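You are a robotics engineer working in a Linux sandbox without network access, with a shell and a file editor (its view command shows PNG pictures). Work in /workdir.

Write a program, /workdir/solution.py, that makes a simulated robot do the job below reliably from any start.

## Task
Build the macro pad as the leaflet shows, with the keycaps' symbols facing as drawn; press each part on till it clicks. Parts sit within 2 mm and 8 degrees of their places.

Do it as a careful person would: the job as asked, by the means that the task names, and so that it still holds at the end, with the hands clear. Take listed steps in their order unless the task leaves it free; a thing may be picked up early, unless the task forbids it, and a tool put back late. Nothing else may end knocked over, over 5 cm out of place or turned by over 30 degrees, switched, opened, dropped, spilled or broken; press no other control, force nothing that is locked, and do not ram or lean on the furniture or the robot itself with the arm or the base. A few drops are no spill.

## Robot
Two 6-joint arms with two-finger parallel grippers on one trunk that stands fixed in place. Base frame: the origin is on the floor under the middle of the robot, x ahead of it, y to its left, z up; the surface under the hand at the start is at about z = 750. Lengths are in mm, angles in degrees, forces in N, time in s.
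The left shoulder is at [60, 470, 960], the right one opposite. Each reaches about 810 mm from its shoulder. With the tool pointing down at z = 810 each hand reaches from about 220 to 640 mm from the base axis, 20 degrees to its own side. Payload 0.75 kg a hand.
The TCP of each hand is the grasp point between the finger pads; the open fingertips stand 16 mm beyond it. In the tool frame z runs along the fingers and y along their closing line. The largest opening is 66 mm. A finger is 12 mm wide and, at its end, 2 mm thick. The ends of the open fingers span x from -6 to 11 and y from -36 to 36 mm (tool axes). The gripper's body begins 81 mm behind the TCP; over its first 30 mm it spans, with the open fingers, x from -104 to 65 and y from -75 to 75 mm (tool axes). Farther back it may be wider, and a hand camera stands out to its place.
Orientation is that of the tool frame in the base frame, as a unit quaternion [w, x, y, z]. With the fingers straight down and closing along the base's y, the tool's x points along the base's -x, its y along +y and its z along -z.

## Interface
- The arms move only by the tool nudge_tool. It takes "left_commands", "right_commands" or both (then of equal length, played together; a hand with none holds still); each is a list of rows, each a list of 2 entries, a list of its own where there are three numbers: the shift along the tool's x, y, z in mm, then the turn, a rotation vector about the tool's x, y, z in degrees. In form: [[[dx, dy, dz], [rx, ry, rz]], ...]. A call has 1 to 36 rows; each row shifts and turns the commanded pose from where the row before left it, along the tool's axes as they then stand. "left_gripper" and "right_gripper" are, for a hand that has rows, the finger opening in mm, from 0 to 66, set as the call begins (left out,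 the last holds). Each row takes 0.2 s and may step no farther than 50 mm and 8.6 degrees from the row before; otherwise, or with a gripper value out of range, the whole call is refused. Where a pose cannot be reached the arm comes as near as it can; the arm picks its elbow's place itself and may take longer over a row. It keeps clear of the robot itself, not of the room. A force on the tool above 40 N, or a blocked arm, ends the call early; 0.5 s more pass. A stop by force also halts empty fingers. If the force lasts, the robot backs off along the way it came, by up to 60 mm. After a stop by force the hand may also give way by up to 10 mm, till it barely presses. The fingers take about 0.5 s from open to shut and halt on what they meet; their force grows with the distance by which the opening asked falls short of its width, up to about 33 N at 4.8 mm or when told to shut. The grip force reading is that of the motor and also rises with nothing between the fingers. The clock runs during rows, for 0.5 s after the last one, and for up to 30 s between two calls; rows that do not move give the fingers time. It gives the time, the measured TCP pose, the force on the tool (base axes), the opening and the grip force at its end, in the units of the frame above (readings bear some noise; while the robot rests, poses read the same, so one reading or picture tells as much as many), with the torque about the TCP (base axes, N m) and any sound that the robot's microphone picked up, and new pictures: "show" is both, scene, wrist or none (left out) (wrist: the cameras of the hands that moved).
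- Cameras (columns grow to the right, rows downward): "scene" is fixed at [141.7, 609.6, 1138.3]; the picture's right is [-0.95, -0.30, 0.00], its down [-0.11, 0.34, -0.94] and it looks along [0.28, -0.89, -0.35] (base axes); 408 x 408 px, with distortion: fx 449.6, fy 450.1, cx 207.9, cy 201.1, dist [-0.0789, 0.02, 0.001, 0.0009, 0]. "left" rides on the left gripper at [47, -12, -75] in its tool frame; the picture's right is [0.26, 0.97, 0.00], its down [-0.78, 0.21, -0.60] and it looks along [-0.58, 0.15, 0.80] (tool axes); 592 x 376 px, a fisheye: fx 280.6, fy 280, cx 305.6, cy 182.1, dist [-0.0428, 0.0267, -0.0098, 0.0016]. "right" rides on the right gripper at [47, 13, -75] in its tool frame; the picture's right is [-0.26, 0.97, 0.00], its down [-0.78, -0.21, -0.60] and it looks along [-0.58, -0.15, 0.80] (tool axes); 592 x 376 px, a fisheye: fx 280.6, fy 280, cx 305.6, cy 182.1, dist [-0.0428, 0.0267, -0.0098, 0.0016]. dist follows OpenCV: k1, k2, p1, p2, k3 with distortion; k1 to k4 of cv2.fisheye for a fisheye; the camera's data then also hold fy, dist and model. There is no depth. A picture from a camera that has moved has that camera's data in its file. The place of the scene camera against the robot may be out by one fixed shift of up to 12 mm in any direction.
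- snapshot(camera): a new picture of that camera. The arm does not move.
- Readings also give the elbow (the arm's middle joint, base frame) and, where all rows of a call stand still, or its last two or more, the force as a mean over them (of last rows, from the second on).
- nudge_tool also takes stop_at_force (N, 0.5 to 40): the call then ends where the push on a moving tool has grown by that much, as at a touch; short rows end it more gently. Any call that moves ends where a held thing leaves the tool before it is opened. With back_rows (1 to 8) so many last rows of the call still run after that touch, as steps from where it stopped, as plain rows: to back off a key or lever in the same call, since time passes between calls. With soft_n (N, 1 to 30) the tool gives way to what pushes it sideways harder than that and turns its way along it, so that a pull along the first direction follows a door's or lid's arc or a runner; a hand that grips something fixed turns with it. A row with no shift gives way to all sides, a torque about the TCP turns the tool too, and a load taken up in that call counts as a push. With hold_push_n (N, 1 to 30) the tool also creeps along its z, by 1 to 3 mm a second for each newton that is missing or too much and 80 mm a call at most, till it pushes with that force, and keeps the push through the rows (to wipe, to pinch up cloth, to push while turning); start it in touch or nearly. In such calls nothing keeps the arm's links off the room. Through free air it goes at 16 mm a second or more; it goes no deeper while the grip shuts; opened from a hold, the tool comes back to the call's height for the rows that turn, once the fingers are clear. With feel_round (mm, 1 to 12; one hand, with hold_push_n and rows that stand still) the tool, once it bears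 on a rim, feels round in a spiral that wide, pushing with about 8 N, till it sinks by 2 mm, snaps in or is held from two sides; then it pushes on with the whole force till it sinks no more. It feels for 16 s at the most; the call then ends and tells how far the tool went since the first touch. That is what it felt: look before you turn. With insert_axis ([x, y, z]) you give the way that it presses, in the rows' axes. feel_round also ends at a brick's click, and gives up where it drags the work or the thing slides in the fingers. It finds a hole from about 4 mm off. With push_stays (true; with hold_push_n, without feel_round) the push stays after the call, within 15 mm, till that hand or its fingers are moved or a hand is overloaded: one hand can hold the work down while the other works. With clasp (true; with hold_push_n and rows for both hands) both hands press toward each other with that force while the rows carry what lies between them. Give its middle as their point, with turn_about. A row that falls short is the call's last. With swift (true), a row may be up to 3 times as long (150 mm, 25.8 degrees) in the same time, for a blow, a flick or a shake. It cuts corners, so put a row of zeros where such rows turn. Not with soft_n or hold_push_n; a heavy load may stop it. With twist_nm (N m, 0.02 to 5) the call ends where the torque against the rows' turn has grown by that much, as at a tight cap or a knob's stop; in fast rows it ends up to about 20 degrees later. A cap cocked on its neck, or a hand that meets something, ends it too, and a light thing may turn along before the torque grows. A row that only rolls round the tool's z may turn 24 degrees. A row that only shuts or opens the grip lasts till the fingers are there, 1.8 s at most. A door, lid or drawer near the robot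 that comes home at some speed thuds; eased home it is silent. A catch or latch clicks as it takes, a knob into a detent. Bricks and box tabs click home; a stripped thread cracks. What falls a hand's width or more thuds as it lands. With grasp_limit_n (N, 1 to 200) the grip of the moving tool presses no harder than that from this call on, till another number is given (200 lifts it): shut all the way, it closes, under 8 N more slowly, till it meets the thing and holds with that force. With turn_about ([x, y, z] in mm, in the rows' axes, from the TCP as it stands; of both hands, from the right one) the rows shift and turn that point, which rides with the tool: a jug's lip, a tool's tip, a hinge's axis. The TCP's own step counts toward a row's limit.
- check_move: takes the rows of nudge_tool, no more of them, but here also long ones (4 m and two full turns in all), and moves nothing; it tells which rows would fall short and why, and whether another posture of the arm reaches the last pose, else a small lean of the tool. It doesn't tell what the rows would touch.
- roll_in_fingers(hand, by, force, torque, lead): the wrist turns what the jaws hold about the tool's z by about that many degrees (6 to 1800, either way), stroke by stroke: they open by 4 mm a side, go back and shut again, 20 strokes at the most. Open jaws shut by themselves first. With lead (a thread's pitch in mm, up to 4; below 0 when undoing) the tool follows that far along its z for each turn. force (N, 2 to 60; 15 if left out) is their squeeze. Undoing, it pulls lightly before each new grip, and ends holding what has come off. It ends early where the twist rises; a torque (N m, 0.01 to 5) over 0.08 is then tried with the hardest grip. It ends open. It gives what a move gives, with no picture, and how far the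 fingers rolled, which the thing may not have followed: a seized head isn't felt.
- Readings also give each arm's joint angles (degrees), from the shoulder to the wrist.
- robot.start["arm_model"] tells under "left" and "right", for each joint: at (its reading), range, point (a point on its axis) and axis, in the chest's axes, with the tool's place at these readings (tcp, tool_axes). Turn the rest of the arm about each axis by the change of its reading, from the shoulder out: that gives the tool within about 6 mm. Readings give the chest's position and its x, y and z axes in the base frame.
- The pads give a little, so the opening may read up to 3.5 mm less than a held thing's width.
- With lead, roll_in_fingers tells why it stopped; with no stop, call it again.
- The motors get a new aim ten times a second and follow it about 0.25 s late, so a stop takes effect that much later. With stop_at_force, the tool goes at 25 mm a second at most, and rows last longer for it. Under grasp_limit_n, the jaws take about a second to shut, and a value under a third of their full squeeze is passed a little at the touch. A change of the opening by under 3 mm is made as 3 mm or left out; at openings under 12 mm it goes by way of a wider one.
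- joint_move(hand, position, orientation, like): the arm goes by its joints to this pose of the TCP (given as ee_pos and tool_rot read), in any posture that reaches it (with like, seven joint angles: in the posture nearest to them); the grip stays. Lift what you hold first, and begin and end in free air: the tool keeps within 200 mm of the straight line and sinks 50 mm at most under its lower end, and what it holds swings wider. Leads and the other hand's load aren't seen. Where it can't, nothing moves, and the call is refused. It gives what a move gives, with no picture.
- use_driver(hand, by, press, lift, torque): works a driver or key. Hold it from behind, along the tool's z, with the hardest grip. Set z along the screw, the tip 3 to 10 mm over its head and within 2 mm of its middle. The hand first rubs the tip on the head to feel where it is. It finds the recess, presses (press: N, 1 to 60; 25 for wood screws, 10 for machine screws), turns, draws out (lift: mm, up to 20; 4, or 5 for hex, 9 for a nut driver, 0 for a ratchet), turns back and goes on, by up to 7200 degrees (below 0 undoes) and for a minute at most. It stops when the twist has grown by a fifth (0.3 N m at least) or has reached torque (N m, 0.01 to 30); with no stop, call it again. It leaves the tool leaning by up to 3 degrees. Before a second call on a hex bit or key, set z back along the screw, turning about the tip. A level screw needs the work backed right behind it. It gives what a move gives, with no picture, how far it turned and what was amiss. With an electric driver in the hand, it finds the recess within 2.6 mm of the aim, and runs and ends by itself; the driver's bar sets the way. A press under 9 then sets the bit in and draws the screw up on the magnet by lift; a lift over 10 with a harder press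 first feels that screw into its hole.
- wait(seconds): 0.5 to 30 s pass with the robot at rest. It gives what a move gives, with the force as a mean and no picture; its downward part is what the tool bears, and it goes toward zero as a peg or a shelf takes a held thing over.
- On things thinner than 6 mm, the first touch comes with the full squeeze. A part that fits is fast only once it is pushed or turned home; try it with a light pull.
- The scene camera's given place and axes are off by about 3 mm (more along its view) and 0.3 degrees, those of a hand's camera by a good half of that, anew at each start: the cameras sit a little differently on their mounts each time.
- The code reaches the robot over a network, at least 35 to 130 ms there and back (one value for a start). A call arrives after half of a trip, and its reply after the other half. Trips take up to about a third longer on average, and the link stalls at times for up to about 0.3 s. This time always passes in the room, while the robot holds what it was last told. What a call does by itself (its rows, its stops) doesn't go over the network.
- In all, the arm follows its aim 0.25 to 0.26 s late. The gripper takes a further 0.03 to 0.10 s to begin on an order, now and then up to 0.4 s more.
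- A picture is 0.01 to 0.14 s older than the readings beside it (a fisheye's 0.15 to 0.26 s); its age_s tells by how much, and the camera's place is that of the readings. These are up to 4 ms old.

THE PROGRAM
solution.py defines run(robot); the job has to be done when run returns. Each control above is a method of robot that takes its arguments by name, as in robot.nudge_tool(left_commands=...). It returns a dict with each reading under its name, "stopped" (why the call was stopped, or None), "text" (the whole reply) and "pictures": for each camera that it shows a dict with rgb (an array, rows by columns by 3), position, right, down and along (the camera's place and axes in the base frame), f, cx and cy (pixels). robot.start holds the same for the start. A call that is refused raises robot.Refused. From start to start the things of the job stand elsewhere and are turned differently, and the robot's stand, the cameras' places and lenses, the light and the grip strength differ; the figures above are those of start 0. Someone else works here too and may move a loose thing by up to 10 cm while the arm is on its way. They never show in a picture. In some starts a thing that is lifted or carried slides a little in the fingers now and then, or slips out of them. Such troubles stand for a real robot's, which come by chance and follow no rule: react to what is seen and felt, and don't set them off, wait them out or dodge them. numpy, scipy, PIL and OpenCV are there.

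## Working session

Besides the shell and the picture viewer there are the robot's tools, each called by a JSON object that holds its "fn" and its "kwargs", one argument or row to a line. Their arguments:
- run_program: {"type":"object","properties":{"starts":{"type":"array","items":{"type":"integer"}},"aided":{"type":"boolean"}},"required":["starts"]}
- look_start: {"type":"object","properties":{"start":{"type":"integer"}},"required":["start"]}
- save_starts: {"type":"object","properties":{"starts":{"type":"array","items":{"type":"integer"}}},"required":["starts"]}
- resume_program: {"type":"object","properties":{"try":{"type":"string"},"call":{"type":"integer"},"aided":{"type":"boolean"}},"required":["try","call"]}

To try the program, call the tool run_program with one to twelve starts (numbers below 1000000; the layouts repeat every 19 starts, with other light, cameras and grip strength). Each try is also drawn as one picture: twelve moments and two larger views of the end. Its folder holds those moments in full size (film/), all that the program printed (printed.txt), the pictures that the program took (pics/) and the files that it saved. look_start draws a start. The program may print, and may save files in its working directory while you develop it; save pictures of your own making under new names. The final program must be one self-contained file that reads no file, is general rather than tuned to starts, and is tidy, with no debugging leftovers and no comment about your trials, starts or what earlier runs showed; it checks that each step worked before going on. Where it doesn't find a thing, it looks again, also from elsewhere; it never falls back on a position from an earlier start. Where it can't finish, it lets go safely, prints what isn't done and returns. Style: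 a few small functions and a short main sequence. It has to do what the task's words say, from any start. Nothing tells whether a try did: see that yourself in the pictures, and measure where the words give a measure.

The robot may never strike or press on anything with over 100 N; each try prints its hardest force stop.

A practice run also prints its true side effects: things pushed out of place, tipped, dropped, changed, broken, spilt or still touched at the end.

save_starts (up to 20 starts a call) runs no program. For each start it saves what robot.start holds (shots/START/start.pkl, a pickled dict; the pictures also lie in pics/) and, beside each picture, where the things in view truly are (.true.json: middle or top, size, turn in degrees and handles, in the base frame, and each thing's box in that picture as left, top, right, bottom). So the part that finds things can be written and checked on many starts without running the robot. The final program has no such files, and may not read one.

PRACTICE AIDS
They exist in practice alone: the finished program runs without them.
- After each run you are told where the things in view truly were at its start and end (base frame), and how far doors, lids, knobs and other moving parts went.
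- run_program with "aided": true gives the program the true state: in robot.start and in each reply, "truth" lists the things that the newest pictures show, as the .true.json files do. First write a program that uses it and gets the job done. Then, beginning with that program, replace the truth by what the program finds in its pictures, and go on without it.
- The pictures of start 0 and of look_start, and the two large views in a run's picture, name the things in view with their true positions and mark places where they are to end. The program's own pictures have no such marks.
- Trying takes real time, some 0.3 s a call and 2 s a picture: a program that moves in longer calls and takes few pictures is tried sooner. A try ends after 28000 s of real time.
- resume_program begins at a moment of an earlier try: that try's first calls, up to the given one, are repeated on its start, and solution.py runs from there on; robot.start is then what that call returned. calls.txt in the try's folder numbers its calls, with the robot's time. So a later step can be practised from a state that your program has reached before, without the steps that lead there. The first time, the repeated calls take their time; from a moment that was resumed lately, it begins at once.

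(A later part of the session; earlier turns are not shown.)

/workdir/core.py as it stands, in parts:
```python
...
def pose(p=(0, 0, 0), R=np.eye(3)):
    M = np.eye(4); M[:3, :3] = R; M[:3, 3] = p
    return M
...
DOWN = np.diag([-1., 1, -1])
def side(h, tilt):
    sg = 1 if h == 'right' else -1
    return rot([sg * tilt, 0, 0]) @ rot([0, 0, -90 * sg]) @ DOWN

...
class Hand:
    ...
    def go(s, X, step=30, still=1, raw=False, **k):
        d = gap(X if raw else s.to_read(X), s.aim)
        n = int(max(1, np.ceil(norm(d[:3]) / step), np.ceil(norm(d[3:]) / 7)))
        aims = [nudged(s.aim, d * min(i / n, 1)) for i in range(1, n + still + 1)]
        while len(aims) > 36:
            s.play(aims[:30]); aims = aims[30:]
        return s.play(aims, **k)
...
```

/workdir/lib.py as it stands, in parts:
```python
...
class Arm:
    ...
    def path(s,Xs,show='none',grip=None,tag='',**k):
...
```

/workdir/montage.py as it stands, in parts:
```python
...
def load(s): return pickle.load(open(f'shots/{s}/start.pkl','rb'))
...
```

```bash
cd /workdir && cat plot.py; python -c "
import numpy as np
np.set_printoptions(suppress=True, precision=2, linewidth=200)
e=np.load('runs/014_start0/e.npy')
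for a in e: print(a[0,0].round(2), a[0,6:], '|', a[1,:3], a[1,6:])
"
```

```text
import cv2,numpy as np
def plot(series,w=560,h=380,title='',xy=False):
    im=np.full((h,w,3),255,np.uint8);cols=[(200,0,0),(0,0,220),(0,150,0),(150,0,150),(0,150,200),(0,0,0)]
    S=[np.asarray(s,float) if xy else np.c_[np.arange(len(s)),s] for s in series]
    a=np.vstack(S);lo,hi=a.min(0),a.max(0);hi=np.maximum(hi,lo+1e-6)
    f=lambda p:np.c_[45+(p[:,0]-lo[0])/(hi[0]-lo[0])*(w-55),h-20-(p[:,1]-lo[1])/(hi[1]-lo[1])*(h-40)].astype(np.int32)
    for y in np.linspace(lo[1],hi[1],7):
        p=f(np.array([[lo[0],y],[hi[0],y]]));cv2.line(im,tuple(p[0].tolist()),tuple(p[1].tolist()),(220,220,220));cv2.putText(im,f'{y:.2f}',(0,int(p[0,1])),0,.4,(0,0,0))
    for x in np.linspace(lo[0],hi[0],6):
        p=f(np.array([[x,lo[1]]]));cv2.putText(im,f'{x:.1f}',(int(p[0,0])-15,h-4),0,.4,(0,0,0))
    for k,s in enumerate(S):
        p=f(s);cv2.polylines(im,[p],False,cols[k%6],1,cv2.LINE_AA)
        for u in p:cv2.circle(im,tuple(u.tolist()),2,cols[k%6],-1)
    cv2.putText(im,title,(60,14),0,.5,(0,0,0));return im
def grid(ims,n,out):
    while len(ims)%n: ims.append(ims[0]*0)
    cv2.imwrite(out,np.vstack([np.hstack(ims[i:i+n]) for i in range(0,len(ims),n)]))
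0.0 [-0.06 -0.43  0.17  0.4   0.3  -0.28 -1.    0.    3.4 ] | [0. 0. 0.] [-0.03 -0.52  0.15  0.34  0.1  -0.41 -0.2   0.5   3.9 ]
0.05 [-0.11 -0.4   0.14  0.56  0.38 -0.41 -0.9   0.    3.4 ] | [0.04 0.08 0.08] [ 0.01 -0.54  0.18  0.25 -0.03 -0.26 -0.1   0.5   3.8 ]
0.1 [-0.05 -0.42  0.13  0.45  0.22 -0.32 -0.7  -0.4   3.6 ] | [0.08 0.16 0.16] [-0.03 -0.29  0.22  0.46  0.22 -0.37 -1.4   0.3   1.8 ]
0.14 [-0.06 -0.38  0.06  0.44  0.25 -0.3  -0.5  -0.5   3.6 ] | [0.12 0.24 0.24] [-0.05 -0.25  0.21  0.64  0.29 -0.59 -1.6   0.5   1.7 ]
0.19 [-0.06 -0.37  0.07  0.45  0.24 -0.31 -0.5  -0.5   3.5 ] | [0.16 0.32 0.32] [ 0.09 -0.21  0.23  0.42  0.21 -0.41 -2.2   0.8   1.  ]
0.24 [-0.06 -0.37  0.07  0.45  0.24 -0.31 -0.5  -0.5   3.5 ] | [0.2 0.4 0.4] [ 0.09 -0.16  0.38  0.43 -0.01 -0.52 -2.3   0.4  -0.1 ]
0.29 [ 0.13 -0.29 -0.04  0.31  0.27 -0.02 -1.5  -1.7   3.2 ] | [0.24 0.48 0.48] [ 0.17  0.2   0.31  0.03  0.11 -0.02 -3.3  -0.1  -3.2 ]
0.34 [ 0.1  -0.27 -0.01  0.58  0.17 -0.18 -1.3  -2.    3.2 ] | [0.28 0.56 0.56] [ 0.19  0.22  0.39  0.36 -0.02 -0.21 -3.5   0.4  -3.4 ]
0.38 [ 0.16 -0.29  0.02  0.58  0.13 -0.13 -1.7  -2.3   3.2 ] | [0.32 0.64 0.64] [ 0.23  0.31  0.47  0.25 -0.04  0.03 -4.2   0.1  -4.6 ]
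0.43 [ 0.17 -0.27  0.    0.58  0.12 -0.13 -1.7  -2.4   3.1 ] | [0.36 0.72 0.72] [ 0.37  0.47  0.42  0.1   0.15  0.22 -5.6   0.6  -5.9 ]
0.48 [ 0.32 -0.28 -0.04  0.    0.39  0.15 -3.   -2.1   2.6 ] | [0.4 0.8 0.8] [ 0.37  0.46  0.5   0.25  0.01  0.06 -5.6   0.7  -6.  ]
0.53 [ 0.48 -0.3  -0.04 -0.05  0.33  0.33 -3.9  -3.1   2.8 ] | [0.44 0.88 0.88] [ 0.43  0.48  0.75  0.43 -0.23 -0.14 -6.5   0.7  -7.2 ]
0.58 [ 0.48 -0.3  -0.04 -0.05  0.33  0.33 -3.9  -3.1   2.8 ] | [0.48 0.96 0.96] [ 0.46  0.71  0.94  0.67  0.11 -0.78 -9.3   0.4  -9.7 ]
0.62 [ 0.48 -0.27 -0.09 -0.06  0.35  0.35 -3.8  -3.2   2.8 ] | [0.52 1.04 1.04] [ 0.46  0.76  0.83  0.62  0.29 -0.62 -9.4   0.5  -9.7 ]
0.67 [ 0.57 -0.29  0.03  0.14  0.25  0.34 -4.7  -3.8   2.6 ] | [0.56 1.12 1.12] [ 0.43  0.75  0.98  0.97  0.21 -1.03 -9.8   0.6  -9.9 ]
0.72 [ 0.64 -0.23 -0.13 -0.02  0.41  0.5  -5.1  -4.3   2.6 ] | [0.6 1.2 1.2] [  0.47   1.04   0.95   0.59   0.34  -0.49 -10.8   -0.2  -12.6 ]
0.67 [ 0.64 -0.22 -0.15 -0.02  0.43  0.5  -5.   -4.3   2.6 ] | [0.56 1.12 1.12] [  0.62   1.     1.     0.24   0.2   -0.13 -11.3   -0.1  -12.9 ]
0.62 [ 0.67 -0.22 -0.13 -0.11  0.26  0.54 -4.7  -4.5   2.6 ] | [0.52 1.04 1.04] [  0.58   0.98   1.02   0.11   0.29   0.03 -11.4   -0.7  -13.  ]
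0.58 [ 0.67 -0.22 -0.13 -0.11  0.26  0.54 -4.7  -4.5   2.6 ] | [0.48 0.96 0.96] [  0.53   1.03   0.95   0.21   0.44  -0.21 -11.4   -0.6  -12.9 ]
0.53 [ 0.62 -0.24 -0.05  0.16  0.17  0.28 -4.6  -4.5   2.6 ] | [0.44 0.88 0.88] [  0.56   0.97   1.07   0.33  -0.06  -0.24 -10.4   -0.4  -12.9 ]
0.48 [ 0.61 -0.17 -0.16  0.1   0.33  0.28 -4.6  -4.5   2.5 ] | [0.4 0.8 0.8] [  0.56   0.98   1.06   0.36  -0.08  -0.18 -10.3   -0.3  -12.9 ]
0.43 [ 0.61 -0.17 -0.16  0.1   0.33  0.28 -4.6  -4.5   2.5 ] | [0.36 0.72 0.72] [  0.58   1.01   0.95   0.16   0.04   0.11 -10.2   -0.3  -12.8 ]
0.38 [ 0.57 -0.22 -0.04  0.08  0.14  0.18 -4.1  -4.    2.3 ] | [0.32 0.64 0.64] [  0.59   0.98   0.85   0.08   0.13   0.23 -10.    -0.1  -12.2 ]
0.34 [ 0.46 -0.19 -0.14  0.07  0.24  0.12 -3.3  -3.5   2.5 ] | [0.28 0.56 0.56] [  0.43   0.96   0.76   0.1    0.14  -0.25  -8.6   -0.7  -11.6 ]
0.29 [ 0.45 -0.18 -0.16  0.06  0.26  0.12 -3.2  -3.5   2.5 ] | [0.24 0.48 0.48] [  0.39   1.     0.7    0.21   0.25  -0.34  -8.5   -0.6  -11.5 ]
0.24 [ 0.33 -0.13 -0.25  0.07  0.35  0.02 -2.3  -2.9   2.5 ] | [0.2 0.4 0.4] [  0.44   0.99   0.6   -0.09   0.28   0.13  -8.3   -0.6  -11.3 ]
0.19 [ 0.33 -0.12 -0.27  0.07  0.35  0.04 -2.3  -3.    2.5 ] | [0.16 0.32 0.32] [  0.28   0.97   0.55   0.45   0.24  -0.15  -7.1   -0.2  -10.2 ]
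0.14 [ 0.24 -0.1  -0.25  0.11  0.37 -0.08 -1.8  -2.4   2.3 ] | [0.12 0.24 0.24] [  0.25   0.96   0.52   0.45   0.26  -0.09  -6.8   -0.3  -10.  ]
0.1 [ 0.22 -0.13 -0.2   0.17  0.22 -0.02 -1.4  -2.4   2.4 ] | [0.08 0.16 0.16] [ 0.22  0.9   0.46  0.37  0.37 -0.01 -6.6  -0.4  -9.3 ]
0.05 [ 0.21 -0.13 -0.17  0.19  0.2  -0.05 -1.4  -2.3   2.3 ] | [0.04 0.08 0.08] [ 0.22  0.93  0.23  0.29  0.35 -0.16 -5.3   0.2  -8.5 ]
-0.0 [ 0.22 -0.13 -0.15  0.2   0.18 -0.06 -1.5  -2.3   2.2 ] | [-0. -0. -0.] [ 0.26  0.87  0.28  0.27  0.18 -0.15 -5.1   0.3  -8.3 ]
-0.05 [ 0.17 -0.12 -0.18  0.04  0.13  0.15 -0.7  -1.8   2.1 ] | [-0.04 -0.08 -0.08] [ 0.22  0.95  0.04  0.07  0.27 -0.07 -4.    0.3  -8.  ]
-0.1 [ 0.17 -0.11 -0.18  0.05  0.12  0.14 -0.7  -1.8   2.  ] | [-0.08 -0.16 -0.16] [ 0.03  0.86  0.08  0.74  0.14 -0.52 -2.7   0.5  -6.7 ]
-0.14 [ 0.03 -0.08 -0.22  0.03  0.18  0.12  0.2  -1.    1.9 ] | [-0.12 -0.24 -0.24] [ 0.07  0.87 -0.03  0.55  0.18 -0.47 -2.4   0.7  -6.4 ]
-0.19 [ 0.02 -0.08 -0.2   0.05  0.17  0.09  0.2  -0.9   1.8 ] | [-0.16 -0.32 -0.32] [-0.06  0.81  0.03  0.55  0.2  -0.42 -2.   -0.2  -6.2 ]
-0.24 [ 0.   -0.08 -0.18  0.1   0.18 -0.05  0.2  -0.8   1.8 ] | [-0.2 -0.4 -0.4] [-0.09  0.61 -0.05  0.34  0.24 -0.06 -1.1  -0.4  -4.4 ]
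-0.29 [-0.12 -0.1  -0.16  0.09  0.22 -0.08  0.9   0.1   1.8 ] | [-0.24 -0.48 -0.48] [-0.05  0.57 -0.08  0.14  0.17  0.2  -0.9  -0.4  -4.2 ]
-0.34 [-0.17 -0.13 -0.05  0.26  0.09 -0.37  1.1   0.3   1.7 ] | [-0.28 -0.56 -0.56] [-0.09  0.53 -0.27  0.1   0.16  0.15  0.5  -0.1  -2.9 ]
-0.38 [-0.14 -0.12 -0.1   0.04  0.05 -0.11  1.4   0.3   1.7 ] | [-0.32 -0.64 -0.64] [-0.18  0.53 -0.41  0.12  0.23  0.1   1.5  -0.2  -2.2 ]
-0.43 [-0.2  -0.04 -0.05  0.14  0.22 -0.22  0.9   1.    0.7 ] | [-0.36 -0.72 -0.72] [-0.33  0.51 -0.62  0.12  0.57  0.01  2.3  -0.5  -1.  ]
-0.48 [-0.25 -0.09  0.07  0.14  0.01 -0.25  1.5   1.5   0.6 ] | [-0.4 -0.8 -0.8] [-0.34  0.29 -0.53 -0.14  0.39  0.43  2.9  -1.1   0.1 ]
-0.53 [-0.26 -0.09  0.1   0.15 -0.   -0.28  1.5   1.6   0.5 ] | [-0.44 -0.88 -0.88] [-0.39  0.21 -0.66  0.45  0.35 -0.51  4.    0.3   2.1 ]
-0.58 [-0.34 -0.14  0.13  0.1  -0.01 -0.07  2.    2.2   0.7 ] | [-0.48 -0.96 -0.96] [-0.55  0.22 -0.72  0.49  0.33 -0.45  5.3  -0.5   2.4 ]
-0.62 [-0.52 -0.07  0.02  0.14  0.14 -0.4   3.1   3.1   0.6 ] | [-0.52 -1.04 -1.04] [-0.47  0.1  -0.9   0.14  0.29 -0.06  6.2   0.    3.9 ]
-0.67 [-0.48 -0.15  0.18  0.08 -0.12 -0.23  3.2   3.2   0.6 ] | [-0.56 -1.12 -1.12] [-0.49 -0.1  -0.95 -0.01  0.31  0.17  6.8  -0.1   5.6 ]
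-0.72 [-0.65 -0.13  0.17  0.06  0.05 -0.35  3.9   4.5   0.3 ] | [-0.6 -1.2 -1.2] [-0.52 -0.13 -1.19 -0.11  0.26  0.43  8.5   0.3   7.  ]
-0.67 [-0.65 -0.13  0.17  0.06  0.05 -0.35  3.9   4.5   0.3 ] | [-0.56 -1.12 -1.12] [-0.53 -0.15 -1.23 -0.15  0.3   0.48  8.6   0.3   7.3 ]
-0.62 [-0.65 -0.13  0.17  0.06  0.05 -0.35  3.9   4.5   0.3 ] | [-0.52 -1.04 -1.04] [-0.55 -0.13 -1.29 -0.07  0.31  0.24  9.    0.5   7.6 ]
-0.58 [-0.65 -0.13  0.17  0.06  0.05 -0.35  3.9   4.5   0.3 ] | [-0.48 -0.96 -0.96] [-0.51 -0.22 -1.12  0.1  -0.04  0.13  9.2   0.7   7.7 ]
-0.53 [-0.68 -0.08  0.07  0.1   0.21 -0.19  3.9   4.5   0.3 ] | [-0.44 -0.88 -0.88] [-0.46 -0.18 -1.15  0.09  0.11  0.15  8.5   1.1   7.5 ]
-0.48 [-0.67 -0.08  0.05  0.08  0.22 -0.16  3.9   4.4   0.4 ] | [-0.4 -0.8 -0.8] [-0.47 -0.19 -1.09  0.26 -0.04  0.05  8.7   1.2   7.5 ]
-0.43 [-0.58 -0.08  0.03  0.07  0.24 -0.23  3.3   3.8   0.5 ] | [-0.36 -0.72 -0.72] [-0.46 -0.2  -1.06  0.27 -0.05  0.05  8.6   1.2   7.5 ]
-0.38 [-0.58 -0.08  0.03  0.07  0.24 -0.23  3.3   3.8   0.5 ] | [-0.32 -0.64 -0.64] [-0.4  -0.22 -0.89  0.12 -0.05  0.27  7.4   0.8   6.6 ]
-0.34 [-0.58 -0.07  0.04  0.08  0.22 -0.24  3.3   3.8   0.4 ] | [-0.28 -0.56 -0.56] [-0.38 -0.27 -0.79  0.33  0.08 -0.27  6.4   1.    6.7 ]
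-0.29 [-0.46 -0.09  0.11  0.29  0.07 -0.31  2.5   2.7   0.5 ] | [-0.24 -0.48 -0.48] [-0.38 -0.27 -0.77  0.34  0.06 -0.28  6.3   1.    6.6 ]
-0.24 [-0.33 -0.1   0.14  0.27 -0.   -0.18  1.7   1.9   0.5 ] | [-0.2 -0.4 -0.4] [-0.42 -0.24 -0.77  0.5   0.28 -0.38  5.7   1.    6.5 ]
-0.19 [-0.31 -0.09  0.14  0.27 -0.03 -0.17  1.6   1.8   0.4 ] | [-0.16 -0.32 -0.32] [-0.39 -0.23 -0.78  0.36  0.33 -0.16  5.4   0.9   6.3 ]
-0.14 [-0.19 -0.09  0.09  0.09 -0.12  0.14  1.4   1.1   0.5 ] | [-0.12 -0.24 -0.24] [-0.25 -0.24 -0.76 -0.    0.33  0.32  4.6   1.    5.8 ]
-0.1 [-0.11 -0.11  0.12  0.08 -0.17  0.21  0.9   0.7   0.5 ] | [-0.08 -0.16 -0.16] [-0.2  -0.26 -0.64  0.05  0.23  0.29  4.1   1.1   5.5 ]
-0.05 [-0.11 -0.11  0.18  0.11 -0.21  0.17  0.8   0.8   0.3 ] | [-0.04 -0.08 -0.08] [-0.12 -0.21 -0.3   0.14  0.07  0.09  2.3   0.7   3.4 ]
0.0 [-0.1  -0.04  0.04  0.08  0.15  0.06  0.    0.7   0.1 ] | [0. 0. 0.] [-0.12 -0.22 -0.24  0.36  0.   -0.02  2.2   1.    3.5 ]
0.05 [-0.1  -0.05  0.04  0.07  0.16  0.07  0.    0.7   0.2 ] | [0.04 0.08 0.08] [-0.1  -0.28 -0.08  0.57 -0.2  -0.15  2.    1.1   3.4 ]
0.1 [-0.09 -0.02 -0.    0.06  0.17  0.08  0.1   0.6   0.2 ] | [0.08 0.16 0.16] [ 0.02 -0.18 -0.23  0.32  0.05 -0.1   1.2   1.7   3.1 ]
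0.14 [ 0.05 -0.05 -0.02  0.02  0.18  0.09 -0.8  -0.3   0.5 ] | [0.12 0.24 0.24] [ 0.05 -0.15 -0.1   0.06 -0.07  0.29  0.7   0.9   1.8 ]
0.19 [ 0.01 -0.06  0.06  0.28  0.09 -0.15 -0.8  -0.4   0.5 ] | [0.16 0.32 0.32] [ 0.06 -0.09 -0.16  0.09  0.13  0.17  0.2   1.1   1.6 ]
0.24 [ 0.11 -0.02 -0.06  0.14  0.21  0.08 -1.3  -1.    0.6 ] | [0.2 0.4 0.4] [ 0.14 -0.01  0.08  0.08  0.14  0.27 -1.7   0.7  -0.3 ]
0.29 [ 0.26 -0.03 -0.03  0.12  0.12  0.22 -2.2  -1.9   0.5 ] | [0.24 0.48 0.48] [ 0.16  0.41  0.16  0.36  0.39 -0.3  -3.8   0.7  -3.8 ]
0.34 [ 0.26 -0.03 -0.03  0.12  0.12  0.22 -2.2  -1.9   0.5 ] | [0.28 0.56 0.56] [ 0.21  0.38  0.2   0.47  0.27 -0.36 -3.9   1.2  -3.6 ]
0.38 [ 0.32 -0.05 -0.02 -0.04  0.05  0.38 -2.3  -2.    0.5 ] | [0.32 0.64 0.64] [ 0.33  0.43  0.2   0.4   0.3  -0.36 -4.7   1.7  -4.1 ]
0.43 [ 0.27 -0.02 -0.05  0.12  0.12  0.24 -2.2  -2.    0.5 ] | [0.36 0.72 0.72] [ 0.31  0.39  0.59  0.48 -0.06 -0.53 -5.4   0.6  -5.6 ]
```

```bash
cd /workdir && cat > solution.py <<'EOF'
import sys,pickle,time
sys.path.insert(0,'/workdir')
from core import *
def run(robot):
    r=Hand(robot,'right');l=Hand(robot,'left');out={}
    X={l:pose([420,60,850],side('left',30)),r:pose([420,-150,850],side('right',30))}
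    l.go(pose([300,250,970],DOWN));r.go(X[r],grip=20);l.go(X[l],grip=20)
    def step(name,a,b):
        rep=robot.nudge_tool(left_commands=a,right_commands=b)
        out.setdefault(name,[]).append({k:v for k,v in rep.items() if k not in('pictures','truth')})
    Z=[[0,0,0],[0,0,0]]
    for i in range(12): step('zero',[Z],[Z])
    for s in [1]*25+[-1]*25: step('y',[[[0,.1*s,0],[0,0,0]]],[[[0,.2*s,0],[0,0,0]]])
    for s in [1]*15+[-1]*15: step('rz',[[[0,0,0],[0,0,.03*s]]],[[[0,0,0],[0,0,.1*s]]])
    for s in [1,-1]*8: step('alt',[[[0,.1*s,0],[0,0,0]]],[[[0,1*s,0],[0,0,0]]])
    for i in range(6): step('bias',[[[0,.14,0],[0,0,0]]]*10+[[[0,-1.4,0],[0,0,0]]],[[[0,.44,0],[0,0,0]]]*10+[[[0,-4.4,0],[0,0,0]]])
    pickle.dump(out,open('o.pkl','wb'))
EOF
```

```text
(no output)
```

{"fn": "run_program", "kwargs": {
  "starts": [0],
  "aided": true
}}

```text
start 0: the program ran to its end; ended at 117 s after 117 calls; force stops 0; side effects: none; picture: runs/016_start0/film.png
truly, at the start (base frame, mm): key switch middle [435.0, 125.0, 768.0], turned -90.0 degrees; key switch middle [435.0, 90.0, 768.0], turned -90.0 degrees; key switch middle [435.0, 55.0, 768.0], turned -90.0 degrees; key switch middle [435.0, 20.0, 768.0], turned -90.0 degrees; key switch middle [375.0, 125.0, 768.0], turned -90.0 degrees; key switch middle [375.0, 90.0, 768.0], turned -90.0 degrees; key switch middle [375.0, 55.0, 768.0], turned -90.0 degrees; key switch middle [375.0, 20.0, 768.0], turned -90.0 degrees; red keycap middle [387.0, -301.0, 764.0], turned -90.0 degrees; orange keycap middle [447.0, -203.0, 764.0], turned -90.0 degrees; yellow keycap middle [327.0, -252.0, 764.0], turned -90.0 degrees; green keycap middle [447.0, -301.0, 764.0], turned -90.0 degrees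; teal keycap middle [447.0, -252.0, 764.0], turned -90.0 degrees; blue keycap middle [327.0, -203.0, 764.0], turned -90.0 degrees; purple keycap middle [387.0, -252.0, 764.0], turned -90.0 degrees; white keycap middle [387.0, -203.0, 764.0], turned -90.0 degrees
truly, at the end (base frame, mm): key switch middle [435.0, 125.0, 768.0], turned -90.0 degrees; key switch middle [435.0, 90.0, 768.0], turned -90.0 degrees; key switch middle [435.0, 55.0, 768.0], turned -90.0 degrees; key switch middle [435.0, 20.0, 768.0], turned -90.0 degrees; key switch middle [375.0, 125.0, 768.0], turned -90.0 degrees; key switch middle [375.0, 90.0, 768.0], turned -90.0 degrees; key switch middle [375.0, 55.0, 768.0], turned -90.0 degrees; key switch middle [375.0, 20.0, 768.0], turned -90.0 degrees; red keycap middle [387.0, -301.0, 764.0], turned -90.0 degrees; orange keycap middle [447.0, -203.0, 764.0], turned -90.0 degrees; yellow keycap middle [327.0, -252.0, 764.0], turned -90.0 degrees; green keycap middle [447.0, -301.0, 764.0], turned -90.0 degrees; teal keycap middle [447.0, -252.0, 764.0], turned -90.0 degrees; blue keycap middle [327.0, -203.0, 764.0], turned -90.0 degrees; purple keycap middle [387.0, -252.0, 764.0], turned -90.0 degrees; white keycap middle [387.0, -203.0, 764.0], turned -90.0 degrees
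```

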